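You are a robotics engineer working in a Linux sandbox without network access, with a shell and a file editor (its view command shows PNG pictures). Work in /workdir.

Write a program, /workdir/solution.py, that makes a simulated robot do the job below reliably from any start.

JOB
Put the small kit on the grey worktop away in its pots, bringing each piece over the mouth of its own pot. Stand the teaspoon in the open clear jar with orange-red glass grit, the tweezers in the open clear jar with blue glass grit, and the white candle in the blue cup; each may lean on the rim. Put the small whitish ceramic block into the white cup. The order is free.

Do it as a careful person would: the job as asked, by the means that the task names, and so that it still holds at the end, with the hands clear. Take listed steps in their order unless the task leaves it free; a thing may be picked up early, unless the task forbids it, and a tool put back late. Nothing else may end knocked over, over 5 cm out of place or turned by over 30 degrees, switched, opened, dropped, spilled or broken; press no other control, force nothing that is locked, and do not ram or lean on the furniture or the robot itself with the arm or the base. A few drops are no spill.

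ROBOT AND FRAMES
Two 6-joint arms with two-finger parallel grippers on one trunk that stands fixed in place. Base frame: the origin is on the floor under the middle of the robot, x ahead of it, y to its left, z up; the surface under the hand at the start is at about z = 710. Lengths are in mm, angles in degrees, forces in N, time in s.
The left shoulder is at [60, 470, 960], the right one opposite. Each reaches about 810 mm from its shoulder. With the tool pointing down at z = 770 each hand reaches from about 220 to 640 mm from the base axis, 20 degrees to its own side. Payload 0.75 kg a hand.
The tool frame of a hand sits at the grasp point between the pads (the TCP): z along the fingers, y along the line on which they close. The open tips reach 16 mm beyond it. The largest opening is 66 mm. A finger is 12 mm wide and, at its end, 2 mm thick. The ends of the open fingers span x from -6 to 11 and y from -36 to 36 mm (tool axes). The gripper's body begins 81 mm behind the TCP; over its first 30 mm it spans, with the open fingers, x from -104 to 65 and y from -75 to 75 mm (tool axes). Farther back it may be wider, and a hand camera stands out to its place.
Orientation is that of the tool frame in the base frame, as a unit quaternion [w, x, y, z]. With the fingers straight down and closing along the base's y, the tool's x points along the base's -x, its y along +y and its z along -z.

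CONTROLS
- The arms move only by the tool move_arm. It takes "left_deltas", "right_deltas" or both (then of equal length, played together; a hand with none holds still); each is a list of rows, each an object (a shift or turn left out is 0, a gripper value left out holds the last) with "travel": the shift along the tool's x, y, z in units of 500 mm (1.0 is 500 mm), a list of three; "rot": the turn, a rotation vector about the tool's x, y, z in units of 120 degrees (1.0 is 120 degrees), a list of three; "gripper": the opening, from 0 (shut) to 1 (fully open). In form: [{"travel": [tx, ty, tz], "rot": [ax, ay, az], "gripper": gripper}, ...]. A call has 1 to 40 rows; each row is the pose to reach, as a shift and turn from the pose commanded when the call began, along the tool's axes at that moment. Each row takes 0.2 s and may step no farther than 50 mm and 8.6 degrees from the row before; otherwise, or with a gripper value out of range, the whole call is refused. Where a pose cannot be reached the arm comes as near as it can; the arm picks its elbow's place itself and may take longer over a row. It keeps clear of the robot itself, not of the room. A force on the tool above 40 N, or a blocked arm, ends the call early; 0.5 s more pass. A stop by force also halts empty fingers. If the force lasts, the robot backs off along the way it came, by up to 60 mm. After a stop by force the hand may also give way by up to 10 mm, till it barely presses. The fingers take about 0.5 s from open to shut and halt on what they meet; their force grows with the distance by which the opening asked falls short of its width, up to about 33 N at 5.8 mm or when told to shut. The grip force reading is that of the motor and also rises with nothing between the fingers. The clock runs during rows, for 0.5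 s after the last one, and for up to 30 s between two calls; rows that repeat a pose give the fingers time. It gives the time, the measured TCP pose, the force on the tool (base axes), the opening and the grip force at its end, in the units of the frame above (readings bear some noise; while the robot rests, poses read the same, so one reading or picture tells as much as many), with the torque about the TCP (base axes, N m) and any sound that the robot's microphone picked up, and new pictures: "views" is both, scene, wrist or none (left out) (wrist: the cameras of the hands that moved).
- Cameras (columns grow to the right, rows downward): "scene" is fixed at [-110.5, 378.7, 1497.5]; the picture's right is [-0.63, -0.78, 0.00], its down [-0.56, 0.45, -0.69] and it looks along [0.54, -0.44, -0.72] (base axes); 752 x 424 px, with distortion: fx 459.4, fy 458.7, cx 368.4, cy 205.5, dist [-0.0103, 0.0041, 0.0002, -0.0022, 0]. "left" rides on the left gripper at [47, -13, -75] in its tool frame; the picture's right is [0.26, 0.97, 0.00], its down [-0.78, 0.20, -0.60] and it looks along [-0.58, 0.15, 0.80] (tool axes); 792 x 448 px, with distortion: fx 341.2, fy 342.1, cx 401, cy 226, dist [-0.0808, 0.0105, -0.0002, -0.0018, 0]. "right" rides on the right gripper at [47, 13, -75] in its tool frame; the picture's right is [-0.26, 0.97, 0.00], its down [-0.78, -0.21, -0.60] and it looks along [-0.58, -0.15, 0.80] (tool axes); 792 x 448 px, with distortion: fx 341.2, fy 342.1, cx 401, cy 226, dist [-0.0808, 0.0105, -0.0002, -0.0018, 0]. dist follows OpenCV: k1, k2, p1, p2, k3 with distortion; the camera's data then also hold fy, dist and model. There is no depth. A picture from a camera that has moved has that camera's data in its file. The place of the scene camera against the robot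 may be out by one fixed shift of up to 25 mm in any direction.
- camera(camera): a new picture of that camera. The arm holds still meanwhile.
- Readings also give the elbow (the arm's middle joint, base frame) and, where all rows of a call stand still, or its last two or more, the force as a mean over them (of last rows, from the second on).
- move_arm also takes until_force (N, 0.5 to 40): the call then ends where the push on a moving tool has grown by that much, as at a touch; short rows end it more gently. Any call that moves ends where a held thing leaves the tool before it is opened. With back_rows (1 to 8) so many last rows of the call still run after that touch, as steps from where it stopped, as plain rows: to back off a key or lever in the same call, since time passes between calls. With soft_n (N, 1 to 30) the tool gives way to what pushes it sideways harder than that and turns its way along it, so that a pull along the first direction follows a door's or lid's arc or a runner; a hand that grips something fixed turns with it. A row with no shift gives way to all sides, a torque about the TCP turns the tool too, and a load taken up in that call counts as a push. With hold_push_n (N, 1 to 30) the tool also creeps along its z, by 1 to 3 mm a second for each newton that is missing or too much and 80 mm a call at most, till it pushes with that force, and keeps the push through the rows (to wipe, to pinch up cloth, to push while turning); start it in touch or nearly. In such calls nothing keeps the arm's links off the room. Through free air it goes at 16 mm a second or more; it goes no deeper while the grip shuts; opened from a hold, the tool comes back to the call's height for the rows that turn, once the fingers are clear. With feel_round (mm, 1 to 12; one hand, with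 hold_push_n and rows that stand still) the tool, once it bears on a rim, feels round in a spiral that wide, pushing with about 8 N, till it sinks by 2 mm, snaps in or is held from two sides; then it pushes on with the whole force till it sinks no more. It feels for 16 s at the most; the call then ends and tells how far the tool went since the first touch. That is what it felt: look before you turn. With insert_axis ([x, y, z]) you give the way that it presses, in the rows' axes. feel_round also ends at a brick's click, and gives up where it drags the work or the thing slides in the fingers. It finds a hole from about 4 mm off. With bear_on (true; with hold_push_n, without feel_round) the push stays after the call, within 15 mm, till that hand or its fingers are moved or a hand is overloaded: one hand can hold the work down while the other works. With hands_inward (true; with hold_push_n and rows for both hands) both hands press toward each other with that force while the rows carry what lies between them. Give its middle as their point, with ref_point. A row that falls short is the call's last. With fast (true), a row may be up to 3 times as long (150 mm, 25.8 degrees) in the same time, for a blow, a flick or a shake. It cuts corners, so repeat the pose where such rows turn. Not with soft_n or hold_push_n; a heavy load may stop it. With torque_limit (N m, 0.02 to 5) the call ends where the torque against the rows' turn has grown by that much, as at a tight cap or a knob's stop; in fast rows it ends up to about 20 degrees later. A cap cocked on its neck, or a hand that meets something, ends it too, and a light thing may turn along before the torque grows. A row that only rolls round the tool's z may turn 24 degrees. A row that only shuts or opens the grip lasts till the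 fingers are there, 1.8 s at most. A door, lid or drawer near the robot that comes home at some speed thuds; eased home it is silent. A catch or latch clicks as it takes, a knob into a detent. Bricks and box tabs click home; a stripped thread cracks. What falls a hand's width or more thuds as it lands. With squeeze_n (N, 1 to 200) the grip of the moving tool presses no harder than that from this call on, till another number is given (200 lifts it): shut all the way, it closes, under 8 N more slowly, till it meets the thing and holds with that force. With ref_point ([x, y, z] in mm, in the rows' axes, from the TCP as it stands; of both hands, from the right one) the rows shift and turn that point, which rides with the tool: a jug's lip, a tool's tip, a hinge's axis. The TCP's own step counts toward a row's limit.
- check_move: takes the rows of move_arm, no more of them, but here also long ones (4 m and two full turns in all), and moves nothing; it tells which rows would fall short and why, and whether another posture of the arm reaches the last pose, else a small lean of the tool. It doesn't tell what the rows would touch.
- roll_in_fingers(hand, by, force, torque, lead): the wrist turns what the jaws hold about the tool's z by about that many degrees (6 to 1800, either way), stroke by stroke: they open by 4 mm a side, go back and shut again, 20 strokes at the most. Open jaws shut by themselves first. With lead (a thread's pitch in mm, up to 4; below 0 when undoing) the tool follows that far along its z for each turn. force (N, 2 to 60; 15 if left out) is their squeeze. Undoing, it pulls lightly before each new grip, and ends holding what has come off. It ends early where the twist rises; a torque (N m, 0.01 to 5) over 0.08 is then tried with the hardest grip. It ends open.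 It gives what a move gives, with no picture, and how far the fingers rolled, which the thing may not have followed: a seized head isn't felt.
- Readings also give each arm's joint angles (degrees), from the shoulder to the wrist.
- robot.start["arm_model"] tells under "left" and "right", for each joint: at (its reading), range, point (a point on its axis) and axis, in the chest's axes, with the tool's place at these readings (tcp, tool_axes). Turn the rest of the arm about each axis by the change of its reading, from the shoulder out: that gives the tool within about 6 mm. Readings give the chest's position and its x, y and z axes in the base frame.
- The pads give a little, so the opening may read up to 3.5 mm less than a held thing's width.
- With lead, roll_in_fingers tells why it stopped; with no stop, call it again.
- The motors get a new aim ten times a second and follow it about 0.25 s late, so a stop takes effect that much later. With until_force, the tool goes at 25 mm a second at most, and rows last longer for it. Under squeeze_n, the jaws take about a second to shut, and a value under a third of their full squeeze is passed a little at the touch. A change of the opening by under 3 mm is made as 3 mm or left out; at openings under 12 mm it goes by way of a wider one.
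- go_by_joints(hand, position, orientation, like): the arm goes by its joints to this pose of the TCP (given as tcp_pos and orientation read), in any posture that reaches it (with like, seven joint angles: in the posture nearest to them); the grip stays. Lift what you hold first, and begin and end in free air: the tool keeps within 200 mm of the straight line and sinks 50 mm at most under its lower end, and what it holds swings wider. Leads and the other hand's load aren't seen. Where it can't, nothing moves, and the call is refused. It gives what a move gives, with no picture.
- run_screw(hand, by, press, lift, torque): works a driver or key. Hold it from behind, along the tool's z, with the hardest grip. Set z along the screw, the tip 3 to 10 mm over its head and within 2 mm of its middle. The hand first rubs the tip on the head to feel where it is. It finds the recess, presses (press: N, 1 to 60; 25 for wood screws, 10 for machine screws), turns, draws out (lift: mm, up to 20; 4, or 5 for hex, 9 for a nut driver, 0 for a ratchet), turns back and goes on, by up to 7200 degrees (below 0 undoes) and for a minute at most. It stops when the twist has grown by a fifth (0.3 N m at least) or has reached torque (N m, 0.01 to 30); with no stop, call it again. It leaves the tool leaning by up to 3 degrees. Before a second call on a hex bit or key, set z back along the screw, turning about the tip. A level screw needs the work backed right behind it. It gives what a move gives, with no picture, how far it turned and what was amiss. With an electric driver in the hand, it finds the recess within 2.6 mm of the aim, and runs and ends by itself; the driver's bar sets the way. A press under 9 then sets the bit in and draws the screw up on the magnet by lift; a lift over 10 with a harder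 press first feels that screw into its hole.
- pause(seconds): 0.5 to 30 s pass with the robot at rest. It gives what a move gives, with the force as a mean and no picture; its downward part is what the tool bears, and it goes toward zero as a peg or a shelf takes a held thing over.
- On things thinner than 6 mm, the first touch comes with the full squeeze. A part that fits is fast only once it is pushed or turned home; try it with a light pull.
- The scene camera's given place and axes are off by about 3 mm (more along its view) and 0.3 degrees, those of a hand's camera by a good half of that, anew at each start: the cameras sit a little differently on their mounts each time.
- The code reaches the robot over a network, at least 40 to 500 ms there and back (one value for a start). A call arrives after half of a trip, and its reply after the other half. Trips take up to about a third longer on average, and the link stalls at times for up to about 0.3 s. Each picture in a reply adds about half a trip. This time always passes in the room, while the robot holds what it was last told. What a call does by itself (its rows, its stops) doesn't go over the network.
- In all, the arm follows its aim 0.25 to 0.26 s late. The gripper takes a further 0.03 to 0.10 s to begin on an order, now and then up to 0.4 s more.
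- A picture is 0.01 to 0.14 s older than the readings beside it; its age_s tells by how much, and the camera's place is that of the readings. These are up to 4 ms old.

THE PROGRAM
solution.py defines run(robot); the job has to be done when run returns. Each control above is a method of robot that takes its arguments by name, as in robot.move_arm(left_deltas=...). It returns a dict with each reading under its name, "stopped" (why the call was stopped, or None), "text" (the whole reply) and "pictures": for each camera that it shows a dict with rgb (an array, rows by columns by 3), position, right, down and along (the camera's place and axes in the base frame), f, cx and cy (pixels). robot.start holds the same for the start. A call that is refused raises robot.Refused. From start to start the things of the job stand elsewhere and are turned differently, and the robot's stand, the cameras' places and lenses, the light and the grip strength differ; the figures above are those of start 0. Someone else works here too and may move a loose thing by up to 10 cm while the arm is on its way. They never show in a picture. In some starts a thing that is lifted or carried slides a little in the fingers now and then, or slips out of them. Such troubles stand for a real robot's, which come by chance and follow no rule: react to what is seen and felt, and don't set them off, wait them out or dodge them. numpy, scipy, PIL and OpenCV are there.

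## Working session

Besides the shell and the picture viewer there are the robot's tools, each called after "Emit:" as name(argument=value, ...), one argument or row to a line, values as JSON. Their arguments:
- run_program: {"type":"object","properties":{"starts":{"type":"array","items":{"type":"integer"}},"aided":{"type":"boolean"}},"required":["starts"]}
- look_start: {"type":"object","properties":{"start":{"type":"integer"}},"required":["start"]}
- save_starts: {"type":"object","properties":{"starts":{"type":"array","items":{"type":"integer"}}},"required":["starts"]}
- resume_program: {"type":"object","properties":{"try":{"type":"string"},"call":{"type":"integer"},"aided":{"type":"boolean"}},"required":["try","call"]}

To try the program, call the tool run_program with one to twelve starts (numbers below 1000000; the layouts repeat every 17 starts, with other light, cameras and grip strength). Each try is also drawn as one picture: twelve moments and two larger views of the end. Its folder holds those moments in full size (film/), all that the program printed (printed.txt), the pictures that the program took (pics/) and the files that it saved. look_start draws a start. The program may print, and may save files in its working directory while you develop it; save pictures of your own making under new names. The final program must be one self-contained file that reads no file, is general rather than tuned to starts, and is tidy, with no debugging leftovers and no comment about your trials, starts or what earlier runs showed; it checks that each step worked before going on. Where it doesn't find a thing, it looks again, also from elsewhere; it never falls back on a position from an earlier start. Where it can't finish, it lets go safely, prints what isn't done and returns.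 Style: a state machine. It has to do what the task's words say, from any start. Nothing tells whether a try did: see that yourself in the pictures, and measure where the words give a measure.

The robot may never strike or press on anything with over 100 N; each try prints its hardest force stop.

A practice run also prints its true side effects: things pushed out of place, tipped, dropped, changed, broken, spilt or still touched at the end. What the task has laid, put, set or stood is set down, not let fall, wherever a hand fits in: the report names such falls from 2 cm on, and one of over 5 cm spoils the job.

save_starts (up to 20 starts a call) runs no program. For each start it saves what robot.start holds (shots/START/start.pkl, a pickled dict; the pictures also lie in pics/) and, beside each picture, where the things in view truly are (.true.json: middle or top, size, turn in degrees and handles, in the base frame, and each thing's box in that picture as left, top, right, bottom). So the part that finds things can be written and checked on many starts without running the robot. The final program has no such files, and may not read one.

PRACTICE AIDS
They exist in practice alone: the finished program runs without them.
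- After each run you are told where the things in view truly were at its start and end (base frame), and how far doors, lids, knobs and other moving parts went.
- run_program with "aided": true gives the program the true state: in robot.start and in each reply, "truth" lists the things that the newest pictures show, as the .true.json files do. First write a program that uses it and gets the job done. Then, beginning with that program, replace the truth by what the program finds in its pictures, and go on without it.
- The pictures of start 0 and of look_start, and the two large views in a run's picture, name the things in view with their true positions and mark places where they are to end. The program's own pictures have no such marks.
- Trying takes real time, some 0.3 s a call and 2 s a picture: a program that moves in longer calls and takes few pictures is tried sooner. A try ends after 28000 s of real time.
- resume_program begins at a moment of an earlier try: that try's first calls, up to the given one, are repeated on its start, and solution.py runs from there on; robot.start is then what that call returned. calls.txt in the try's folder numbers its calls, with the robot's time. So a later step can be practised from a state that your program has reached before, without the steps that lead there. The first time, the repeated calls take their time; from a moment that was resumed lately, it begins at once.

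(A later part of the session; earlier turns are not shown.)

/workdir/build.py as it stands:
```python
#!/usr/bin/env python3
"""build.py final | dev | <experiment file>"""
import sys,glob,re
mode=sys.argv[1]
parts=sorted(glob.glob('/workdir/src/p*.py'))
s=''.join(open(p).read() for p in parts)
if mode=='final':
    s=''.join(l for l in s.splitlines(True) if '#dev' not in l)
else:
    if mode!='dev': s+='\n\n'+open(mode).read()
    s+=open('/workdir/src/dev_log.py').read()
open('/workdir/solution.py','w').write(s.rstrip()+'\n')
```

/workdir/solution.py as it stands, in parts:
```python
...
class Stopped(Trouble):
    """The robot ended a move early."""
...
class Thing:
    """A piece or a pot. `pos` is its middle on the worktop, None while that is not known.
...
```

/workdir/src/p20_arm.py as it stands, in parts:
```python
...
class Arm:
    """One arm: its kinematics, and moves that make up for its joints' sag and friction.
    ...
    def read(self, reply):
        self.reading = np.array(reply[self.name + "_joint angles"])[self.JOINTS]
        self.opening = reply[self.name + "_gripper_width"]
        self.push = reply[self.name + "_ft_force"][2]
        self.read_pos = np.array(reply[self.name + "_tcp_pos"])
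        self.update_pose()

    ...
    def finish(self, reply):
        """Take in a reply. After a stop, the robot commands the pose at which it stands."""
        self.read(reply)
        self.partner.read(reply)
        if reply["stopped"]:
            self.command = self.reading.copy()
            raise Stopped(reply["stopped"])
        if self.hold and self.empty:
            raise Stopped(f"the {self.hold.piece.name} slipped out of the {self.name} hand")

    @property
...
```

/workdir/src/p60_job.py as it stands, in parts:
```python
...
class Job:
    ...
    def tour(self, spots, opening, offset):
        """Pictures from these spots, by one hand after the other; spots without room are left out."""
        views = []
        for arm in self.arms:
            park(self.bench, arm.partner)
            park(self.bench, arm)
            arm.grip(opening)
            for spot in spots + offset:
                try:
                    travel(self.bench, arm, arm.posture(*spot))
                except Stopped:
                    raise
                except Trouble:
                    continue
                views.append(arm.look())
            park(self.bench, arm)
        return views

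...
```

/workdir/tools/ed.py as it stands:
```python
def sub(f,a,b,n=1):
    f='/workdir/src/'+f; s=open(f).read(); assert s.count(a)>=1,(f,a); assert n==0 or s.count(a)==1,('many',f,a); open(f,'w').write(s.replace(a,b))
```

```bash
cd /workdir && cat src/p45_sight.py
```

```text
# ------------------------------------------------------------------ finding things

class Sheet:
    """A view redrawn on a plane, in log colours. The plane's normal is the third axis."""

    STEP = 1.5

    def __init__(self, view, origin, axes, size):
        self.origin, self.axes, self.size = origin, axes, size
        self.eye = (view.pos - origin) @ axes
        local = (self.points() - view.pos) @ view.rot
        pixels = view.pixels(local).astype(np.float32)
        blur = np.clip(0.3 * self.STEP * view.focal[0] / abs(self.eye[2]), 0.5, 2.0)
        rgb = cv2.GaussianBlur(view.rgb.astype(np.float32), None, blur)
        self.colour = np.log(cv2.remap(rgb, pixels, None, cv2.INTER_LINEAR, borderMode=cv2.BORDER_REPLICATE) + 8)
        self.shown = cv2.remap(view.free, pixels, None, cv2.INTER_NEAREST) > 0
        self.shown &= (local[..., 2] > 20) & (norm(local) < 3 * abs(self.eye[2]))
        self.valid, self.cues = self.shown, {}

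    def points(self):
        rows, columns = np.indices([int(side / self.STEP) for side in self.size]) * self.STEP
        return self.origin + rows[..., None] * self.axes[:, 0] + columns[..., None] * self.axes[:, 1]

    def cells(self, points):
        """Where the camera sees points against the plane, as row and column."""
        offset = (points - self.origin) @ self.axes - self.eye
        depth = np.maximum(-offset[..., 2:] / self.eye[2], 0.05)
        return (self.eye[:2] + offset[..., :2] / depth) / self.STEP

    def sample(self, values, points):
        """A map's values where points of shape (n, m, 3) are seen; 0 where they are hidden."""
        image = (self.valid * values).astype(np.float32)
        cells = self.cells(points)[..., ::-1].astype(np.float32)
        return in_batches(lambda rows: cv2.remap(image, rows, None, cv2.INTER_LINEAR), 30000, cells)

    def hide(self, solids):
        self.valid = self.shown & ~self.silhouette(solids, 4)

    def silhouette(self, solids, margin=0.0):
        mask = np.zeros(self.shown.shape, np.uint8)
        for solid in solids:
            hull = cv2.convexHull(np.round(16 * self.cells(solid)[:, ::-1]).astype(np.int32))
            cv2.fillConvexPoly(mask, hull, 1, shift=4)
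            if margin:
                cv2.polylines(mask, [hull], True, 1, int(2 * margin / self.STEP), shift=4)
        return mask > 0

    def relief(self, values, reach):
        """The values less the median of the valid cells within reach; a chequer cancels the others."""
        low = values[self.valid].min(initial=9)
        chequer = 255 * (np.indices(self.valid.shape).sum(0) % 2)[..., None]
        levels = np.where(self.valid[..., None], np.clip((values - low) * 60, 1, 254).round(), chequer)
        median = cv2.medianBlur(levels.astype(np.uint8), 2 * int(reach / self.STEP) + 1)
        return values - low - cv2.blur(median.astype(np.float32), (6, 6)).reshape(values.shape) / 60


def ramp(values, low, high):
    return np.clip((values - low) / (high - low), 0, 1)


def find_furniture(bench, points, views):
    """The shelves' front from the feature points, and the worktop's edge from its step in brightness."""
    high = points[(points[:, 2] > TABLE_Z + 140) & (abs(points[:, 1]) < bench.HALF_WIDTH) & (points[:, 0] > 450)]
    if len(high) < 20:
        raise Trouble("the shelves were not found")
    bench.shelf_x = np.percentile(high[:, 0], 3)
    front = bench.shelf_x - 402
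    steps = []
    for view in views:
        sheet = Sheet(view, np.array([front, -500, TABLE_Z]), np.eye(3), (52, 1000))
        light, both = sheet.colour.mean(2), sheet.shown[2:] & sheet.shown[:-2]
        steps.append(np.ma.array(np.minimum(abs(light[2:] - light[:-2]), 0.4), mask=~both))
    bench.edge_x = front + Sheet.STEP * (1 + np.ma.concatenate(steps, 1).mean(1).argmax())


def worktop_sheet(bench, view):
    """A view on the worktop's plane, with a map from 0 to 1 for each cue."""
    front = bench.edge_x + 6
    sheet = Sheet(view, np.array([front, -bench.HALF_CLEAR, TABLE_Z]), np.eye(3),
                  (bench.shelf_x - 5 - front, 2 * bench.HALF_CLEAR))
    contrast = sheet.relief(sheet.colour, 75)
    light = contrast.mean(2)
    fine = sheet.relief(light[..., None], 21)[..., 0]
    shade = np.clip(light, -0.6, 0)
    red = contrast[..., 0] - contrast[..., 1] + 0.1 * shade
    yellow = contrast[..., 1] - contrast[..., 2] + 0.05 * shade
    label = ramp(light, 0.15, 0.3) / 2
    bright = np.maximum(ramp(light, 0.1, 0.3), ramp(yellow - abs(red) / 3, 0.025, 0.065))
    sheet.cues = {
        "orange": np.maximum(ramp(red, 0.25, 0.45), label),
        "blue": np.maximum(ramp(-yellow, 0.06, 0.14) * ramp(-red, 0.05, 0.12), label),
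        "teal": ramp(-red, 0.05, 0.12) * ramp(yellow, -0.14, -0.07),
        "pale": bright * ramp(red, -0.17, -0.13) * ramp(-red, -0.25, -0.15),
        "light": ramp(light, -1.3, 1.3),
        "black": ramp(-light, 0.6, 1.1),
        "metal": np.maximum(ramp(yellow + red / 2, 0.04, 0.1), ramp(abs(fine), 0.1, 0.3))}
    return sheet


def match(sheets, shape, pos, rot, pars, count=None):
    """How well the shape fits at each of these poses; `count` thins out its sample points.

    A point scores nothing if hidden, else from -1 to 1 less the par of inner or of outer points.
    """
    total = np.zeros(len(pos))
    points = sum(len(inner) for _, inner, _ in shape.samples)
    stride = 1 if count is None else points // count | 1
    for cue, inner, outer in shape.samples:
        weights, offsets = ((1, -1), (0, 0)) if cue == "light" else ((1, -0.5), pars)
        for local, weight, par in zip((inner, outer), weights, offsets):
            world = carried(local[::stride], pos, rot).astype(np.float32)
            for sheet in sheets:
                total += sheet.sample(weight * (2 * sheet.cues[cue] - 1) - abs(weight) * par, world).sum(1)
    return total * stride / points


def judge(sheets, shape, pos, rot):
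    """By how much the shape stands out from its surroundings (0 to 1), and how many times it is seen."""
    solids, cues = shape.solids(pos, rot), sorted({cue for cue, _ in shape.parts if cue})
    points = carried(np.concatenate([inner for _, inner, _ in shape.samples]), pos, rot)
    sums = np.zeros((len(cues), 4))
    for sheet in sheets:
        around = ~sheet.silhouette(solids, 3) & sheet.valid
        for k, cue in enumerate(cues):
            own = [solid for solid, part in zip(solids, shape.parts) if part[0] == cue]
            inside = sheet.cues[cue][sheet.silhouette(own) & sheet.valid]
            outside = sheet.cues[cue][sheet.silhouette(own, 11) & around]
            sums[k] += inside.sum(), len(inside), outside.sum(), len(outside)
    contrast = sums[:, 0] / (sums[:, 1] + 10) - sums[:, 2] / (sums[:, 3] + 10)
    weight = np.minimum(sums[:, 1], 100)
    return contrast @ weight / (weight.sum() + 1e-9), sum(sheet.sample(1, points[None]).mean() for sheet in sheets)


def climb(score, start, spans, rounds=4):
    """The best values near `start`, by grids that shrink round the best point."""
    steps = grid(*[np.linspace(-span, span, 7 if span else 1) for span in spans])
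    steps = steps[np.argsort(norm(steps), kind="stable")]
    for k in range(rounds):
        values = start + steps * 0.4 ** k
        start = values[np.argmax(score(values))]
    return start


def on_worktop(places):
    """Poses for rows of x, y and yaw."""
    return places * [1, 1, 0] + TABLE_Z * UP, euler("Z", places[..., 2])


@dataclass
class Sighting:
    """A place (x, y, yaw) with its match, its contrast and the number of times it is seen."""
    place: np.ndarray
    score: float
    contrast: float
    seen: float


def refine(sheets, shape, place, span, stay=0.0):
    """The best place within `span` mm and degrees; `stay` is the cost of straying that far."""
    def score(places):
        return match(sheets, shape, *on_worktop(places), (0.6, 0.6)) - stay * norm((places - place) / span) ** 2

    best = climb(score, place, (span, span, span if shape.turn else 0))
    return Sighting(best, score(best[None])[0], *judge(sheets, shape, *on_worktop(best)))


def search(sheets, shape):
    """The best few places of the shape anywhere in the sheets, each also turned end for end."""
    spots = sheets[0].points()[::2, ::2].reshape(-1, 3)
    cue, inner, _ = shape.samples[-1]
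    middle = (spots + inner.mean(0) * UP).astype(np.float32)
    votes = sum(sheet.sample(2 * sheet.cues[cue] - 1, middle.reshape(-1, 1, 3))[:, 0] for sheet in sheets)
    spots = spots[np.argsort(-votes)[:min(1500, (votes > -0.3).sum() + 1)]]
    yaws = np.arange(0, max(shape.turn, 1), 6.0)
    places = np.c_[np.repeat(spots[:, :2], len(yaws), 0), np.tile(yaws, len(spots))]
    scores = in_batches(lambda rows: match(sheets, shape, *on_worktop(rows), (0, 0), 45), 5000, places)
    found = []
    for _ in range(4):
        best = places[np.argmax(scores)]
        scores[(norm(places[:, :2] - best[:2]) < 25) & (abs(wrap(places[:, 2] - best[2])) < 100)] = -99
        rough = refine(sheets, shape, best, 8)
        if rough.contrast > 0.35:
            found += [refine(sheets, shape, rough.place + [0, 0, turn], 6) for turn in {0, shape.turn / 2}]
    return found


def least_seen(sheets, shape, place):
    """How many times the sheets show the part of the shape, by cue, that they show least."""
    parts = [np.concatenate([inner for cue, inner, _ in shape.samples if cue == name])
             for name in {sample[0] for sample in shape.samples}]
    return min(sum(sheet.sample(1, carried(part, *on_worktop(place))[None]).mean() for sheet in sheets)
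               for part in parts)


def hide_others(bench, sheets, thing):
    solids = [solid for other in bench.things if other is not thing and other.pos is not None
              for solid in other.solids()]
    for sheet in sheets:
        sheet.hide(solids)


def find(bench, sheets, thing, lenience=0.0):
    """Search the sheets for a thing in each of its forms; note its place and return True if it's there.

    The best match is taken from among the sightings that are about as clear as the clearest.
    """
    hide_others(bench, sheets, thing)
    needed = min(1.5, 0.6 * len(sheets))
    found = [(sighting, form) for form in thing.forms for sighting in search(sheets, form["shape"])
             if sighting.place[0] > bench.edge_x + 5]
    clarity = np.array([sighting.contrast * min(1, least_seen(sheets, form["shape"], sighting.place) / needed)
                        for sighting, form in found])
    clear = clarity > max(thing.CONTRAST - lenience, clarity.max(initial=0) - 0.15)
    if not clear.any():
        note("lost", thing.name, float(clarity.max(initial=0)))  #dev
        return False
    best, form = max(itertools.compress(found, clear), key=lambda pair: pair[0].score / pair[0].seen)
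    note("find", thing.name, [f is form for f in thing.forms].index(True), best.place, np.array([best.score, 10 * best.contrast, best.seen]))  #dev
    vars(thing).update(form)
    thing.put(best.place)
    return True


def recheck(bench, sheet, thing, stage):
    """The sighting of a thing near its known place, None if the sheet shows too little of it or misleads.

    The place is doubted if the thing is faint there or fits better elsewhere.
    """
    hide_others(bench, [sheet], thing)
    place = np.r_[thing.pos[:2], thing.yaw]
    sighting = refine([sheet], thing.shape, place, 9, 0.12)
    if sighting.seen < thing.SEEN:
        return None
    shifts = grid(np.arange(-100, 101, 4), np.arange(-100, 101, 4), (0,)) @ euler("Z", thing.yaw).T
    rivals = np.r_[[sighting.place], sighting.place + shifts[norm(shifts) > 15]]
    scores = match([sheet], thing.shape, *on_worktop(rivals), (0.3, 0.6))
    doubt = max(thing.FAINT - sighting.contrast, scores[1:].max() - scores[0] - thing.RIVAL,
                (norm(sighting.place[:2] - place[:2]) - thing.ASTRAY) / 20)
    note("recheck", thing.name, stage, sighting.place - place, sighting.contrast, float(sighting.seen), float(scores[1:].max() - scores[0]), "DOUBT" * int(doubt > 0))  #dev
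    return sighting if thing.trust(stage, doubt) else None


def upright_sheets(views, middle, normal):
    """Two views from one place on the upright plane through `middle`; valid is what both show."""
    across = np.cross(UP, normal)
    frame = middle - 170 * across - 210 * UP, np.array([across, UP, normal]).T, (340, 420)
    old, new = (Sheet(view, *frame) for view in views)
    new.valid = new.shown = new.shown & old.shown
    return old, new


def looks_unmoved(before, after, pot):
    """Whether the fine detail of the pot's lower part is where it was in an earlier view from that place."""
    old, new = upright_sheets((before, after), pot.pos, unit((after.pos - pot.pos) * [1, 1, 0]))
    base = ring(pot.pos, pot.width / 2)
    inside = new.valid & new.silhouette([np.r_[base, base + 50 * UP]])
    a, b = ((cv2.GaussianBlur(sheet.colour, None, 1) - cv2.GaussianBlur(sheet.colour, None, 3))[inside]
            for sheet in (old, new))
    note("unmoved", inside.sum(), float((a * b).sum() / ((a * a).sum() + 1e-9)))  #dev
    return inside.sum() < 400 or (a * b).sum() > 0.4 * (a * a).sum()


def change_sheet(before, after, middle, normal, piece):
    """An upright sheet whose cues mark changes as narrow as the piece; hue counts more, as shadows leave it."""
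    old, sheet = upright_sheets((before, after), middle, normal)
    narrow = sheet.relief(sheet.colour - old.colour, min(1.5 * piece.height + 2, 45))
    light = narrow.mean(2)
    change = np.hypot(light, 3 * norm(narrow - light[..., None]))
    low = 0.03 + np.median(change[sheet.valid])
    sheet.cues = dict.fromkeys(("black", "metal", "pale"), ramp(change, low, 0.06 + 2 * low))
    return sheet


def fit_upright(sheet, shape, pos, rot, pivot, spans):
    """Fit a shape that is about upright, by a swing about the pivot, a slide down and a side shift.

    Returns these three, the shape's contrast and how much of it is seen.
    """
    across, _, normal = sheet.axes.T

    def poses(values):
        turn = turn_matrix(values[..., :1] * normal)
        offset = (turn @ (pos - pivot - values[..., 1:2] * UP)[..., None])[..., 0]
        return pivot + offset + values[..., 2:] * across, turn @ rot

    def score(values):
        return match([sheet], shape, *poses(values), (0, 0)) - np.tanh(abs(values) / (8, 15, 8)) @ (0.03, 0.02, 0.02)

    values = grid(*[np.arange(-span, span + 1, step) for span, step in zip(spans, (2, 6, 4))])
    best = climb(score, values[np.argmax(score(values))], (2, 4, 3))
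    note("upright", best, *map(float, judge([sheet], shape, *poses(best))))  #dev
    return *best, *judge([sheet], shape, *poses(best))
```

```bash
cd /workdir && cat src/p50_plan.py
```

```text
# ------------------------------------------------------------------ planning

GOOD_MERIT = 8.0
JOINT_WEIGHTS = np.array([2, 2, 2, 1, 1, 0.5])


@dataclass
class Hold:
    """How a piece sits in a hand, in tool axes: its frame, its foot and the way from top to foot."""
    piece: Piece
    pos: np.ndarray
    rot: np.ndarray
    foot: np.ndarray
    axis: np.ndarray

    @property
    def radius(self):
        return self.piece.width / 2

    def points(self):
        return self.foot - np.linspace(0, self.piece.span, 9)[:, None] * self.axis

    @property
    def pivot(self):
        return self.foot - self.axis * (self.foot @ self.axis)

    def swung(self, turn):
        """The hold after the piece has turned about the grip."""
        shift = self.pivot - turn @ self.pivot
        return Hold(self.piece, turn @ self.pos + shift, turn @ self.rot, turn @ self.foot + shift, turn @ self.axis)

    def upright(self, foot, yaw):
        """The tool's pose that stands the piece on this point."""
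        tilt = np.degrees(np.arctan2(self.axis[0], self.axis[2]))
        rot = euler("Z", yaw) @ TOOL_DOWN @ euler("Y", -tilt)
        return foot - rot @ self.foot, rot


@dataclass
class Plan:
    """A straight move down, as postures from its top to its end, and how good it is.

    For a pick that is only `shifting` the piece, `nearby` may hold a place and yaw to move it to.
    """
    merit: float = -np.inf
    arm: Arm = None
    postures: np.ndarray = None
    grip: np.ndarray = None
    shifting: bool = False
    nearby: tuple = None


def grasp_poses(piece, grips, middle=None, yaw=None):
    """The tool's poses for grips, and the foot and axis of the piece in the base frame."""
    middle, yaw = (piece.pos, piece.yaw) if middle is None else (middle, yaw)
    end, reach, tilt, lean, flip, opening, beside, _ = np.moveaxis(grips, -1, 0)
    yaw = yaw + end * (90 if piece.standing else 180)
    rot = euler("Z", yaw + 180 + 90 * np.sign(beside)) @ TOOL_DOWN @ euler("XYZ", lean, tilt, 180 * flip)
    if piece.standing:
        return middle + reach[..., None] * UP, rot, middle, -UP
    axis = heading(yaw)
    foot = middle + axis * piece.length / 2 + UP * piece.height / 2
    tips = carried(FINGERTIPS + np.multiply.outer(opening / 2, FINGERTIPS * [0, 1, 0]), np.zeros(3), rot)
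    pos = foot - reach[..., None] * axis + beside[..., None] * heading(yaw + 90) - tips.mean(-2)
    pos[..., 2] = TABLE_Z - tips[..., 2].min(-1)
    return pos, rot, foot, axis


def hold_for(piece, grip):
    pos, rot, foot, axis = grasp_poses(piece, grip, UP * TABLE_Z, 0.0)
    return Hold(piece, (UP * TABLE_Z - pos) @ rot, rot.T, (foot - pos) @ rot, axis @ rot)


def rate(bench, arm, pos, rot, height, opening, ignore, start):
    """Merits and postures for straight moves down to these poses from `height` above them.

    The merit is the clearance in mm, less some points for a long way from the posture `start`,
    and for coming near a joint's stop, a stretched elbow or a straight wrist.
    """
    line = pos[:, None] + np.array([height, height / 2, 0])[:, None] * UP
    q = np.stack([arm.solve(line, rot[:, None], branch) for branch in (1, -1)], 1)
    with np.errstate(invalid="ignore"):
        bend = np.minimum(abs(q[..., 4]), abs(q[..., 4] - arm.zero[4]))
        ease = np.min([arm.leeway(q) - 4, 2 * (bend - 8), q[..., 2] - arm.crank - 22], 0).min(-1)
        ease = np.minimum(ease, 30 - abs(np.diff(q, axis=2)).max((2, 3)))
        effort = 0.3 * np.maximum(16 - ease, 0) + norm((q[:, :, 0] - start) * JOINT_WEIGHTS) / 100
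        effort = np.where(ease > 0, effort, np.inf)
    q, effort = q[np.arange(len(q)), effort.argmin(1)], effort.min(1)
    gap, able = np.zeros(len(q)), np.isfinite(effort)
    if able.any():
        clearance = partial(bench.clearance, arm, ignore=ignore, others=[arm.partner.home])
        gap[able] = in_batches(clearance, 50, q[able], np.broadcast_to(opening, len(q))[able, None]).min(-1)
    return np.where(gap > 3, np.minimum(gap, 20) + 0.1 * np.minimum(gap, 50) - effort, -np.inf), q


def rate_grips(bench, arm, piece, grips, middle=None, yaw=None):
    pos, rot, _, _ = grasp_poses(piece, grips, middle, yaw)
    merit, q = rate(bench, arm, pos, rot, HOVER, grips[:, OPENING], [piece], arm.q if arm.hold else arm.home)
    return merit - grips[:, PENALTY], q


def plan_place(bench, arm, hold, start, yaws=np.arange(0.0, 360.0, 10.0)):
    """From over the pot's mouth down to its floor."""
    piece, pot = hold.piece, hold.piece.pot
    depth = pot.floor + piece.drop
    pos, rot = hold.upright(pot.pos + depth * UP, yaws)
    merit, q = rate(bench, arm, pos, rot, pot.height + OVER_RIM - depth, piece.gape,
                    [piece, pot] if piece.standing else [piece], start)
    return Plan(merit.max(), arm, q[np.argmax(merit)])


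def plan_pick(bench, piece):
    """The best pick, judged together with the placing that its hold allows."""
    best = Plan()
    for arm in bench.arms:
        merits, postures = rate_grips(bench, arm, piece, piece.grips)
        for k in np.argsort(-merits):
            if merits[k] <= best.merit:
                break
            grip = piece.grips[k]
            placing = plan_place(bench, arm, hold_for(piece, grip), postures[k, 0])
            merit = min(merits[k], placing.merit - grip[PENALTY])
            if merit > best.merit:
                best = Plan(merit, arm, postures[k], grip)
    return best


def plan_shift(bench, piece):
    """The best pick or rake that only serves to move the piece elsewhere."""
    best = Plan()
    for arm in bench.arms:
        merits, postures = rate_grips(bench, arm, piece, piece.shifts)
        for k in np.argsort(-merits):
            if merits[k] <= best.merit:
                break
            grip = piece.shifts[k]
            nearby = plan_nudge(bench, arm, piece, grip, np.sign(postures[k, 0, 4]))
            if nearby or not grip[BESIDE]:
                best = Plan(merits[k], arm, postures[k], grip, True, nearby)
    return best


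def plan_grip(bench, piece):
    """A pick that leads straight to the pot if there is a good one, else the better of the two kinds."""
    direct = plan_pick(bench, piece)
    if direct.merit >= GOOD_MERIT:
        return direct
    shift = plan_shift(bench, piece)
    return shift if shift.merit - 3 - 4 * piece.shifted > direct.merit else direct


def room_at(bench, piece, middle, yaw):
    """How far the piece, laid at these places, would be from the other things and from the worktop's edge."""
    body = middle[..., None, :] + heading(yaw)[..., None, :] * np.linspace(-0.5, 0.5, 9)[:, None] * piece.length
    return np.minimum(bench.distance(body, [piece]), body[..., 0] - bench.edge_x).min(-1)


def rate_spots(bench, piece, middle, yaw):
    """How well the piece, laid at these places, could be taken to its pot by its best grip."""
    merits = np.full(len(yaw), -np.inf)
    for arm, flip in itertools.product(bench.arms, (0, 1)):
        grip = np.r_[piece.grips[0, :FLIP], flip, piece.grips[0, OPENING:PENALTY], 0]
        placing = plan_place(bench, arm, hold_for(piece, grip), arm.home).merit
        if placing > GOOD_MERIT:
            picking, _ = rate_grips(bench, arm, piece, np.tile(grip, (len(yaw), 1)), middle, yaw)
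            merits = np.maximum(merits, np.minimum(picking, placing))
    return np.clip(merits, -20, 22)


def plan_nudge(bench, arm, piece, grip, branch):
    """A place and yaw nearby, with a straight and level way there; None if there is none.

    A held piece has to get where it can be gripped well. A rake only has to make room round it.
    """
    ways = grid(np.arange(0, 360, 30), (45, 70, 100), (0, -25, 25))
    if grip[BESIDE]:
        ways = grid(piece.yaw - 90 * np.sign(grip[BESIDE]) + np.array([0, -20, 20]), (40, 60, 80), (0,))
    toward, far, turn = ways.T
    part = np.linspace(0, 1, 11)[:, None]
    middle, yaw = piece.pos + (part * far)[..., None] * heading(toward), piece.yaw + part * turn
    grips = np.tile(grip, yaw.shape + (1,))
    q = arm.solve(*grasp_poses(piece, grips, middle, yaw)[:2], branch)
    gap = np.array([bench.clearance(arm, row, grip[OPENING], ignore=[piece], others=[arm.partner.home]) for row in q])
    room = room_at(bench, piece, middle, yaw)
    free = np.all([arm.leeway(q) > 4, abs(q[..., 4]) > 8, abs(q[..., 4] - arm.zero[4]) > 8,
                   gap >= np.minimum(gap[0], 15), room >= np.minimum(room[0], 30)], (0, 1))
    free &= np.isfinite(rate_grips(bench, arm, piece, grips[-1], middle[-1], yaw[-1])[0])
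    if not free.any():
        return None
    merits = rate_spots(bench, piece, middle[-1], yaw[-1])
    if grip[BESIDE]:
        gain = room[-1] - room[0] + merits - 5
    else:
        gain = merits - far / 60 - abs(turn) / 15 - GOOD_MERIT - 4
    k = np.argmax(free * gain)
    return (middle[-1, k], yaw[-1, k]) if free[k] and gain[k] > 0 else None


def plan_lay(bench, arm, piece, grip):
    """Where to lay a held piece so that it can be gripped well: the posture over it, its place and its yaw."""
    spots = grid(np.arange(bench.edge_x + 50, bench.shelf_x - 60, 35), np.arange(-455, 456, 35),
                 np.arange(0, 360, 30))
    middle, yaw = np.c_[spots[:, :2], np.full(len(spots), TABLE_Z)], spots[:, 2]
    room = room_at(bench, piece, middle, yaw)
    cost = norm(middle - arm.pos) / 40 + np.maximum(70 - room, 0) / 5
    keep = [k for k in np.argsort(cost) if room[k] > 30][:400]
    middle, yaw = middle[keep], yaw[keep]
    merits, postures = rate_grips(bench, arm, piece, np.tile(grip, (len(keep), 1)), middle, yaw)
    total = np.minimum(merits + grip[PENALTY], 18) + rate_spots(bench, piece, middle, yaw) - cost[keep]
    if not np.isfinite(total).any():
        raise Trouble(f"no spot to lay the {piece.name}")
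    k = np.argmax(total)
    return postures[k, 0], middle[k], yaw[k]


def plan_watch(bench, placing, piece, shunned):
    """Postures, best first, from which the other hand sees the pot and the piece over it from the side.

    `shunned` are places of the camera that have not served.
    """
    holder, arm, pot = placing.arm, placing.arm.partner, piece.pot
    foot = pot.pos + (pot.height + OVER_RIM) * UP
    top = foot + piece.span * UP
    middle = (pot.pos + top) / 2
    sights = np.r_[np.linspace(pot.pos, top, 6), np.linspace(foot, (foot + top) / 2, 5),
                   ring(pot.pos, pot.width / 2, 4), ring(foot + 25 * UP, 55, 4)]
    turn, distance, slope, spin, nod = grid(np.arange(0, 360, 15), (250, 310, 380), (24, 38),
                                            np.arange(0, 360, 45), (8, 16, 23)).T
    gaze = euler("ZYZ", turn, 90 + slope, spin) @ euler("X", -nod)
    eye = middle - distance[:, None] * euler("ZY", turn, 90 + slope)[..., 2]
    rot = gaze @ arm.camera.tool_rot.T
    pos = eye - rot @ arm.camera.tool_pos
    pixels = arm.camera.pixels((sights - eye[:, None]) @ gaze).astype(np.float32)
    shown = cv2.remap(arm.camera.free, pixels, None, cv2.INTER_NEAREST)
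    aside = abs(unit(middle - eye) @ holder.pose_at(placing.postures[0])[1][:, 1])
    fit = np.all([shown.mean(1) > 0.6, aside > 0.45] + [norm(eye - place) > 110 for place in shunned], 0)
    postures = np.stack([arm.solve(pos, rot, branch) for branch in (1, -1)])
    good = fit & (arm.leeway(postures) > 4) & (abs(postures[..., 4] - arm.zero[4]) > 10)
    if not good.any():
        return []

    def merit(q, k):
        gap = bench.clearance(arm, q, FULL_OPENING, others=[holder.q, *placing.postures])
        rays = sights + np.linspace(0.08, 0.8, 8)[:, None, None, None] * (eye[k, None] - sights)
        room = np.min([bench.distance(rays, [pot]), ball_gaps(rays, 0, all_balls(holder, holder.q)),
                       ball_gaps(rays, -15, all_balls(holder, placing.postures[0]))], 0)
        sight = 200 * (shown[k] * (room.min(0) > 5)).mean(1) + 60 * np.minimum(aside[k], 0.75) - distance[k] / 12
        ease = (np.minimum(gap, 50) + np.minimum(arm.leeway(q), 15) - abs(q[:, 3]) / 10
                + 2 * np.minimum(q[:, 2] - arm.crank, 38))
        return np.where(gap > 20, sight + ease, -np.inf)

    merits = in_batches(merit, 150, postures[good], np.nonzero(good)[1])
    return postures[good][np.argsort(-merits)[:np.isfinite(merits).sum()]]


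def connect(start, goal, ways, free):
    """A path from start to goal by some of the ways, grown from both ends; None if there is none."""
    trees = [[start]], [[goal]]
    for way in ways:
        links = []
        for tree in trees:
            nearest = sorted(tree[1:], key=lambda path: norm((path[-1] - way) * JOINT_WEIGHTS))[:3]
            links.append(next((path + [way] for path in tree[:1] + nearest if free(path[-1], way)), None))
            if links[-1]:
                tree.append(links[-1])
        if all(links):
            path, short = links[0] + links[1][-2::-1], [0]
            while short[-1] < len(path) - 1:
                short.append(next((k for k in range(len(path) - 1, short[-1] + 1, -1)
                                   if free(path[short[-1]], path[k])), short[-1] + 1))
            return [path[k] for k in short[1:]]
    return None


def route(bench, arm, goal):
    """Postures that lead to the goal through free air; if possible, with a load that may swing or drop.

    Where the start or the goal has less room than is wanted, the way has to widen from there on.
    """
    def spare(q):
        away = norm((q[:, None] - ends) * JOINT_WEIGHTS)[..., None]
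        needed = np.minimum(wanted, (end_gaps - 3 + widening * away).min(1))
        return (bench.travel_gaps(arm, q) - needed).min(1)

    def free(a, b):
        return spare(np.linspace(a, b, int(abs(b - a).max() / 4) + 2)).min() >= 0

    ends = np.array([arm.q, goal])
    end_gaps = bench.travel_gaps(arm, ends)
    if arm.leeway(goal) < 0 or end_gaps[1, 0] < 0:
        raise Trouble(f"no room for the {arm.name} arm")
    chance = np.random.default_rng(0)
    spread = np.array([15, 20, 20, 30, 30, 30]) * chance.random((2000, 1)) * 2.5
    ways = arm.q + chance.random((2000, 1)) * (goal - arm.q) + chance.normal(size=(2000, 6)) * spread
    ways = ways[arm.leeway(ways) > 5]
    ways = ways[np.argsort(norm((ways[:, None] - ends) * JOINT_WEIGHTS).sum(1))]
    for wanted, widening, count in (((22, 10, 50), 0.3, 150), ((22, -999, -999), 0.3, 150),
                                    ((10, -999, -999), 0.1, 600)):
        if free(arm.q, goal):
            return [goal]
        roomy = ways[in_batches(spare, 150, ways) > 5]
        path = connect(arm.q, goal, np.r_[roomy[:count // 2], chance.permutation(roomy)[:count // 2]], free)
        if path:
            note("route", len(path), wanted)  #dev
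            return path
    raise Trouble(f"no free way for the {arm.name} arm")


def travel(bench, arm, goal):
    for way in route(bench, arm, goal):
        legs = int((abs(way - arm.q) / [35, 35, 35, 70, 60, 100]).max()) + 1
        for q in np.linspace(arm.q, way, legs + 1)[1:]:
            arm.swing(q)


def park(bench, arm):
    if abs(arm.q - arm.home).max() > 4:
        travel(bench, arm, arm.home)


def rise(bench, arm):
    """Lift the hand straight up till it is in free air, as far as the arm reaches."""
    line = arm.pos + np.arange(0.0, 170.0, 10.0)[:, None] * UP
    way = arm.solve(line, arm.rot, np.sign(arm.q[4]))
    smooth = np.r_[True, abs(np.diff(way, axis=0)).max(1) < 12]
    way = way[np.cumprod((arm.leeway(way) > 0) & smooth) > 0]
    if len(way) > 1:
        gaps = bench.travel_gaps(arm, way)
        height = np.minimum(gaps[:, 1] + 8, line[:len(way), 2] - TABLE_Z - HOVER + 18)
        arm.follow(way[1:np.argmax(np.minimum(gaps[:, 0], 18) + np.minimum(height, 18) / 10) + 1])


def grip_table(ends, reaches, tilts, leans, openings, weights, penalty=0, beside=0):
    """All grips of these values. Each list begins with its best; straying from it costs by the weights."""
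    rows = grid(ends, reaches, tilts, leans, (0, 1), openings, {beside, -beside})
    return np.c_[rows, abs(rows - rows[0])[:, [REACH, TILT, LEAN, OPENING]] @ weights + penalty]


def make_things():
    """The pieces in the order in which they are put away, and all things from the plainest to the faintest."""
    orange = Pot("jar with orange-red grit", grit_shape("orange"), 67, 67, 114, mouth=29, floor=9)
    blue = Pot("jar with blue grit", grit_shape("blue"), 67, 67, 114, mouth=29, floor=9)
    blue_cup = Pot("blue cup", cup_shape("teal"), 76, 76, 56, mouth=33, floor=4)
    white_cup = Pot("white cup", cup_shape("pale"), 76, 76, 56, mouth=33, floor=4)
    tilts, leans = (0, -8, 8, -16, 16, -24, 24, -32, 32), (0, -10, 10, -20, 20)
    steep, raking = (15, 10, 20, 25, 30), (5, 15, 25, 32, 39)
    tweezers = Piece(
        "tweezers", TWEEZERS, 159, 18, 5, pot=blue, girth=(0.2, 18), gape=34,
        grips=np.r_[grip_table((0,), (124,), steep, (0,), (28,), (0, 0.2, 0, 0)),
                    grip_table((0,), (150,), steep, (0,), (33,), (0, 0.2, 0, 0), 4),
                    grip_table((1,), (128,), steep, (0,), (28,), (0, 0.2, 0, 0), 5)],
        shifts=np.r_[grip_table((0,), (90, 105, 122, 72, 55, 42, 32), tilts, (0,), (30, 22), (0.05, 0.08, 0, 0.15)),
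                     grip_table((0,), (150,), tilts, (0,), (33, 28), (0, 0.08, 0, 0.15), 3),
                     grip_table((0,), (75, 60, 90, 108), raking, (0,), (60, 35, 12), (0.05, 0.08, 0, 0.12), 6, 19)])
    teaspoon = Piece(
        "teaspoon", SPOON, 140, 29, 14, pot=orange, girth=(0.2, 30), gape=30,
        grips=grip_table((0,), (125, 129), (25, 15, 20, 30, 35), (0,), (28,), (1.2, 0.2, 0, 0)),
        shifts=np.r_[grip_table((0,), (70, 55, 90, 110, 127), tilts, leans, (28, 20), (0.05, 0.08, 0.3, 0.15)),
                     grip_table((0,), (21,), tilts, leans[:3], (46, 39), (0, 0.08, 0.3, 0.15), 8),
                     grip_table((0,), (72, 88, 56, 40), raking, (0,), (60, 35, 12), (0.1, 0.08, 0, 0.12), 7, 24)])
    candle = Piece(
        "candle", CANDLE, 134, 18, 18, pot=blue_cup, girth=(13, 20), gape=42,
        grips=grip_table((0,), (85, 75, 100), (25, 5, 10, 15, 20, 35), (0, -12, 12), (38,), (0.03, 0.1, 0.15, 0)),
        shifts=grip_table((0,), (65, 45, 85, 30, 105, 15), tilts, leans + (-30, 30), (38, 30),
                          (0.06, 0.08, 0.15, 0.15)))
    on_end = dict(shape=block_shape(90, 26, 50), length=37, width=37, height=50, drop=2,
                  grips=grip_table((0, 1), (48,), tilts, (0,), (46,), (0, 0.2, 0, 0)),
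                  shifts=grip_table((0, 1), (48, 56), tilts + (-45, 45), leans[:3], (46, 36), (0.4, 0.1, 0.5, 0.2)))
    on_side = dict(shape=block_shape(180, 50, 26), length=56, width=32, height=26, drop=16,
                   grips=grip_table((0,), (28,), tilts, (0,), (46,), (0, 0.2, 0, 0)),
                   shifts=grip_table((0,), (26,), tilts + (-45, 45), leans, (46, 39), (0, 0.1, 0.2, 0.15)))
    block = Piece("block", pot=white_cup, girth=(21, 28), gape=37, standing=True, **on_end)
    block.forms = [on_end, on_side]
    return ([block, tweezers, teaspoon, candle],
            [orange, blue, blue_cup, white_cup, candle, block, tweezers, teaspoon])
```

```bash
cd /workdir && ls runs | tail -12; d=$(ls -d runs/*start1028 | head -1); echo $d; sed -n 296,320p $d/calls.txt | cut -c1-260; cat $d/printed.txt | head
```

```text
026_start1029
026_start1030
026_start1031
026_start1032
026_start1033
026_start1034
026_start1035
027_start1028
027_start1033
028_start1028
029_start1028
030_start1028
runs/026_start1028
296 442.1 s move_arm
297 442.8 s move_arm
298 445.4 s move_arm
299 446.2 s move_arm
300 447.9 s move_arm
301 448.6 s move_arm
302 450.0 s move_arm
303 450.8 s move_arm
304 451.6 s move_arm
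305 452.6 s move_arm
306 455.5 s move_arm
307 456.9 s move_arm
308 458.3 s move_arm
309 460.7 s go_by_joints
310 462.4 s go_by_joints
311 464.1 s go_by_joints
312 464.9 s move_arm
313 467.2 s go_by_joints
314 469.3 s go_by_joints
315 470.3 s move_arm
316 471.9 s pause
317 473.3 s go_by_joints
318 474.7 s go_by_joints
319 476.4 s go_by_joints
320 478.1 s go_by_joints
approach: the teaspoon may have been moved
carry: stopped (right hand): the held thing left the tool; the commanded pose is now the measured one
check: the left arm refused a move: it found no way there; nothing moved
Not confirmed by sight: the candle, let go in the blue cup.
```

```bash
cd /workdir && cat /tmp/probe.py; for d in runs/027_start1028 runs/028_start1028 runs/029_start1028 runs/030_start1028; do echo == $d; tail -2 $d/calls.txt; head -30 $d/printed.txt | cut -c1-240; done
```

```text
def run(robot):
    s = robot.start
    print({k: s[k] for k in ("stopped", "right_tcp_pos", "right_orientation", "right_gripper_width", "right_joint angles")})
    robot.camera(camera="right")
    r = robot.camera(camera="left")
    print([(t["name"], t.get("centre", t.get("top")), t.get("tilt"), t.get("foot_top_z")) for t in r["truth"] if t["name"] in ("teaspoon", "jar use orange", "frit jar")])
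== runs/027_start1028
363 498.5 s move_arm
364 499.8 s go_by_joints
== runs/028_start1028
315 469.4 s camera
316 469.5 s camera
{'stopped': 'stopped (right hand): the held thing left the tool; the commanded pose is now the measured one', 'right_tcp_pos': [432.4, -62.7, 915.9], 'right_orientation': [-0.037, 0.086, 0.935, 0.342], 'right_gripper_width': 0.0, 'right_joi
[('teaspoon', [282.0, 24.0, 718.0], 177, [708.0, 728.0]), ('jar use orange', [480.0, 17.0, 714.0], None, None), ('frit jar', [480.0, 17.0, 767.0], 0, [710.0, 824.0]), ('frit jar', [425.0, 134.0, 767.0], 0, [710.0, 824.0])]
== runs/029_start1028
263 365.2 s camera
264 365.3 s camera
{'stopped': None, 'right_tcp_pos': [300.7, -345.7, 1101.4], 'right_orientation': [-0.147, -0.156, 0.976, -0.039], 'right_gripper_width': 0.0, 'right_joint angles': [26.7, -5.2, 0.0, 89.9, 0.9, 112.8, 8.7]}
[('teaspoon', [305.0, 54.0, 717.0], 0, [710.0, 724.0]), ('jar use orange', [463.0, 19.0, 714.0], None, None)]
== runs/030_start1028
313 463.8 s camera
314 463.9 s camera
{'stopped': None, 'right_tcp_pos': [308.1, -66.0, 794.8], 'right_orientation': [-0.137, 0.73, -0.655, -0.136], 'right_gripper_width': 0.0, 'right_joint angles': [52.6, 29.8, 0.0, 104.9, 28.2, 31.1, -66.2]}
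[('teaspoon', [299.0, -7.0, 717.0], 18, [706.0, 729.0]), ('jar use orange', [463.0, 19.0, 714.0], None, None), ('frit jar', [463.0, 19.0, 767.0], 0, [710.0, 824.0]), ('frit jar', [425.0, 134.0, 767.0], 0, [710.0, 824.0])]
```

```bash
cd /workdir && cat > /tmp/probe.py <<'E'
def run(robot):
    s = robot.start
    for k in ("stopped", "right_tcp_pos", "right_orientation", "right_gripper_width", "right_joint angles", "right_ft_force", "left_tcp_pos", "left_joint angles"):
        print(k, s[k])
    robot.camera(camera="right")
    r = robot.camera(camera="left")
    print([(t["name"], t.get("centre", t.get("top")), t.get("tilt"), t.get("foot_top_z")) for t in r["truth"] if t["name"] in ("teaspoon", "jar use orange", "frit jar")])
E
cp /tmp/probe.py solution.py; grep -n "teaspoon" runs/027_start1028/notes.txt | cut -c1-200 | head -40; grep -n "right_joint" runs/028_start1028/printed.txt | cut -c200-400
```

```text
9:[98] find teaspoon 0 [341.8   7.4 240.9] [-0.1  8.4  7.2]
79:[185] plan teaspoon right [  0.   70.  -24.    0.    0.   28.    0.    1.9] 20.45 True
80:[185] STATE APPROACH teaspoon
82:[190] recheck jar with blue grit teaspoon [0.7 1.8 0. ] 0.94 0.73 -0.02 
83:[190] recheck jar with orange-red grit teaspoon [2.5 0.9 0. ] 0.57 0.75 0.13 
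84:[190] recheck teaspoon 90.00 [ 0.6  2.7 -1.2] 0.85 0.48 -0.16 
86:[192] recheck teaspoon 32 [-0.8 -0.5  1.2] 0.81 0.66 -0.15 
88:[194] recheck teaspoon 5 [ 1.2  1.7 -0.2] 0.74 0.78 -0.23 
89:[194] STATE GRASP teaspoon
93:[198] STATE NUDGE teaspoon
99:[209] STATE CHOOSE teaspoon
100:[209] plan teaspoon left [  0. 125.  25.   0.   0.  28.   0.   0.] 16.77 False
101:[209] STATE APPROACH teaspoon
104:[217] recheck teaspoon 90.00 [ 3.7 -1.2  1.4] 0.88 0.59 -0.12 
106:[219] recheck teaspoon 32 [0.3 0.5 0. ] 0.89 0.46 -0.04 
108:[221] recheck teaspoon 5 [-0.5 -1.3 -0.3] 0.80 0.41 -0.00 
109:[221] STATE GRASP teaspoon
114:[226] STATE LIFT teaspoon
115:[228] STATE WATCH teaspoon
118:[232] STATE CARRY teaspoon
123:[237] STATE LOWER teaspoon
138:[253] STATE RELEASE teaspoon
139:[256] STATE CHECK teaspoon
142:[261] STATE CHOOSE teaspoon
210:[364] lost teaspoon 0.00
42], 'right_gripper_width': 0.0, 'right_joint angles': [36.6, 28.4, 0.0, 86.8, 44.7, 48.4, 21.4]}
```

Emit:
resume_program(
  try="026_start1028",
  call=313,
  aided=true,
)

```text
start 1028: the program ran to its end; ended at 466 s after 2 calls; force stops 0; side effects: none; picture: runs/031_start1028/film.png
truly, at the start (base frame, mm): teaspoon middle [340.0, 6.0, 717.0], turned -121.0 degrees; jar use orange top [463.0, 19.0, 714.0], turned -83.0 degrees; tweezers middle [339.0, 226.0, 711.0], turned -107.0 degrees; jar use blue top [425.0, 134.0, 714.0], turned 155.0 degrees; spare candle middle [303.0, 330.0, 719.0], turned -90.0 degrees; cup top [478.0, 280.0, 714.0], turned -26.0 degrees; tall kiln post middle [328.0, -201.0, 735.0], turned -130.0 degrees; mixing cup middle [478.0, -108.0, 738.0], turned 161.0 degrees; jar lid middle [655.0, 404.0, 968.0], turned -104.0 degrees; frit stock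 jar middle [651.0, 397.0, 1065.0], turned -89.0 degrees; jar lid middle [651.0, 318.0, 968.0], turned -98.0 degrees; frit stock jar middle [649.0, 310.0, 1065.0], turned -84.0 degrees; frit stock jar middle [655.0, 404.0, 916.0], turned -104.0 degrees; jar lid middle [651.0, 493.0, 968.0], turned -101.0 degrees; frit stock jar middle [650.0, 484.0, 1065.0], turned -91.0 degrees; frit stock jar middle [651.0, 318.0, 916.0], turned -98.0 degrees
truly, at the end (base frame, mm): teaspoon middle [299.0, -7.0, 717.0], turned 93.0 degrees; jar use orange top [463.0, 19.0, 714.0], turned -83.0 degrees; tweezers middle [434.0, 122.0, 792.0], turned 102.0 degrees; jar use blue top [425.0, 134.0, 714.0], turned 155.0 degrees; spare candle middle [303.0, 330.0, 719.0], turned -90.0 degrees; cup top [478.0, 280.0, 714.0], turned -26.0 degrees; tall kiln post middle [479.0, -109.0, 739.0], turned 149.0 degrees; mixing cup middle [479.0, -108.0, 738.0], turned 161.0 degrees; frit jar middle [463.0, 19.0, 767.0], turned -83.0 degrees; tweezers arm middle [431.0, 127.0, 780.0], turned to -0.0 degrees (shut 0.0, open 4.0); frit jar middle [425.0, 134.0, 767.0], turned 155.0 degrees; mixing cup middle [478.0, 280.0, 738.0], turned -26.0 degrees; powder stock jar middle [648.0, -147.0, 960.0], turned -96.0 degrees; powder stock jar middle [655.0, -60.0, 960.0], turned -82.0 degrees; powder stock jar middle [656.0, 29.0, 960.0], turned -95.0 degrees; powder stock jar middle [644.0, -221.0, 960.0], turned -89.0 degrees
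truly, parts that move: tweezers arm turns from 0 (shut) to 4 (open) degrees: -0 at the start, -0 to -0 on the way, -0 at the end
stopped None
right_tcp_pos [338.4, -76.4, 845.7]
right_orientation [0.103, -0.591, 0.783, 0.165]
right_gripper_width 0.0
right_joint angles [48.1, 25.5, 0.0, 100.1, 24.8, 41.5, -42.9]
right_ft_force [-3.6, -2.5, -9.4]
left_tcp_pos [297.4, 151.9, 937.7]
left_joint angles [60.0, -3.1, 0.0, 147.5, 25.9, -32.5, 63.3]
[('teaspoon', [299.0, -7.0, 717.0], 18, [706.0, 729.0]), ('jar use orange', [463.0, 19.0, 714.0], None, None), ('frit jar', [463.0, 19.0, 767.0], 0, [710.0, 824.0]), ('frit jar', [425.0, 134.0, 767.0], 0, [710.0, 824.0])]
```

```bash
cd /workdir && cat > /tmp/e.py <<'E'
import sys; sys.path.insert(0,'tools')
from ed import sub
sub('p20_arm.py', '''        if self.hold and self.empty:
            raise Stopped(f"the {self.hold.piece.name} slipped out of the {self.name} hand")
''', '''        for arm in (self, self.partner):
            if arm.hold and arm.empty:
                raise Stopped(f"the {arm.hold.piece.name} slipped out of the {arm.name} hand")
''')
sub('p60_job.py', '''        for arm in self.arms:
            try:
                if arm.hold:
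''', '''        for arm in sorted(self.arms, key=lambda arm: arm.hold is None):
            try:
                if arm.hold:
''')
E
python /tmp/e.py && ./build.py dev && python -c "import ast;ast.parse(open('solution.py').read())" && echo ok
```

```text
ok
```

Emit:
run_program(
  starts=[1033],
  aided=true,
)

```text
start 1033: the program ran to its end; ended at 757 s after 514 calls; force stops 0; side effects: none; picture: runs/032_start1033/film.png
truly, at the start (base frame, mm): teaspoon middle [386.0, -189.0, 717.0], turned 141.0 degrees; jar use orange top [518.0, 7.0, 714.0], turned 78.0 degrees; tweezers middle [376.0, 145.0, 711.0], turned 157.0 degrees; jar use blue top [498.0, 106.0, 714.0], turned -163.0 degrees; spare candle middle [353.0, 330.0, 719.0], turned -90.0 degrees; cup top [522.0, 320.0, 714.0], turned 166.0 degrees; tall kiln post middle [451.0, -331.0, 735.0], turned -54.0 degrees; mixing cup middle [402.0, -48.0, 738.0], turned 23.0 degrees; frit jar middle [518.0, 7.0, 767.0], turned 78.0 degrees; frit stock jar middle [704.0, 229.0, 1065.0], turned -82.0 degrees; frit stock jar middle [693.0, 154.0, 1065.0], turned -104.0 degrees; frit stock jar middle [699.0, 310.0, 1065.0], turned -84.0 degrees; jar lid middle [700.0, 239.0, 968.0], turned -109.0 degrees; tweezers arm middle [365.0, 150.0, 715.0], turned to -0.0 degrees (shut 0.0, open 4.0); frit jar middle [498.0, 106.0, 767.0], turned -163.0 degrees; jar lid middle [701.0, 318.0, 968.0], turned -98.0 degrees
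truly, at the end (base frame, mm): teaspoon middle [506.0, 1.0, 785.0], turned 30.0 degrees; jar use orange top [518.0, 7.0, 714.0], turned 78.0 degrees; tweezers middle [486.0, 107.0, 796.0], turned 180.0 degrees; jar use blue top [498.0, 106.0, 714.0], turned -163.0 degrees; spare candle middle [527.0, 320.0, 781.0], turned 116.0 degrees; cup top [524.0, 320.0, 714.0], turned 166.0 degrees; tall kiln post middle [404.0, -47.0, 739.0], turned -11.0 degrees; mixing cup middle [403.0, -47.0, 738.0], turned 23.0 degrees; frit stock jar middle [699.0, 310.0, 1065.0], turned -84.0 degrees; powder stock jar middle [704.0, -333.0, 1137.0], turned -108.0 degrees; frit stock jar middle [701.0, 397.0, 1065.0], turned -89.0 degrees; frit stock jar middle [700.0, 325.0, 1213.0], turned -88.0 degrees; powder stock jar middle [704.0, -413.0, 1137.0], turned -111.0 degrees; powder stock jar middle [701.0, -259.0, 1137.0], turned -105.0 degrees; tweezers arm middle [479.0, 107.0, 806.0], turned to -0.0 degrees (shut 0.0, open 4.0); frit stock jar middle [700.0, 411.0, 1213.0], turned -103.0 degrees
truly, parts that move: tweezers arm turns from 0 (shut) to 4 (open) degrees: -0 at the start, -0 to 0.3 on the way, -0 at the end
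approach: the block may have been moved
approach: the tweezers may have been moved
lift: stopped in row 11 (left hand): the held thing left the tool; the commanded pose is now the measured one
lift: stopped in row 4 (right hand): the held thing left the tool; the commanded pose is now the measured one
```

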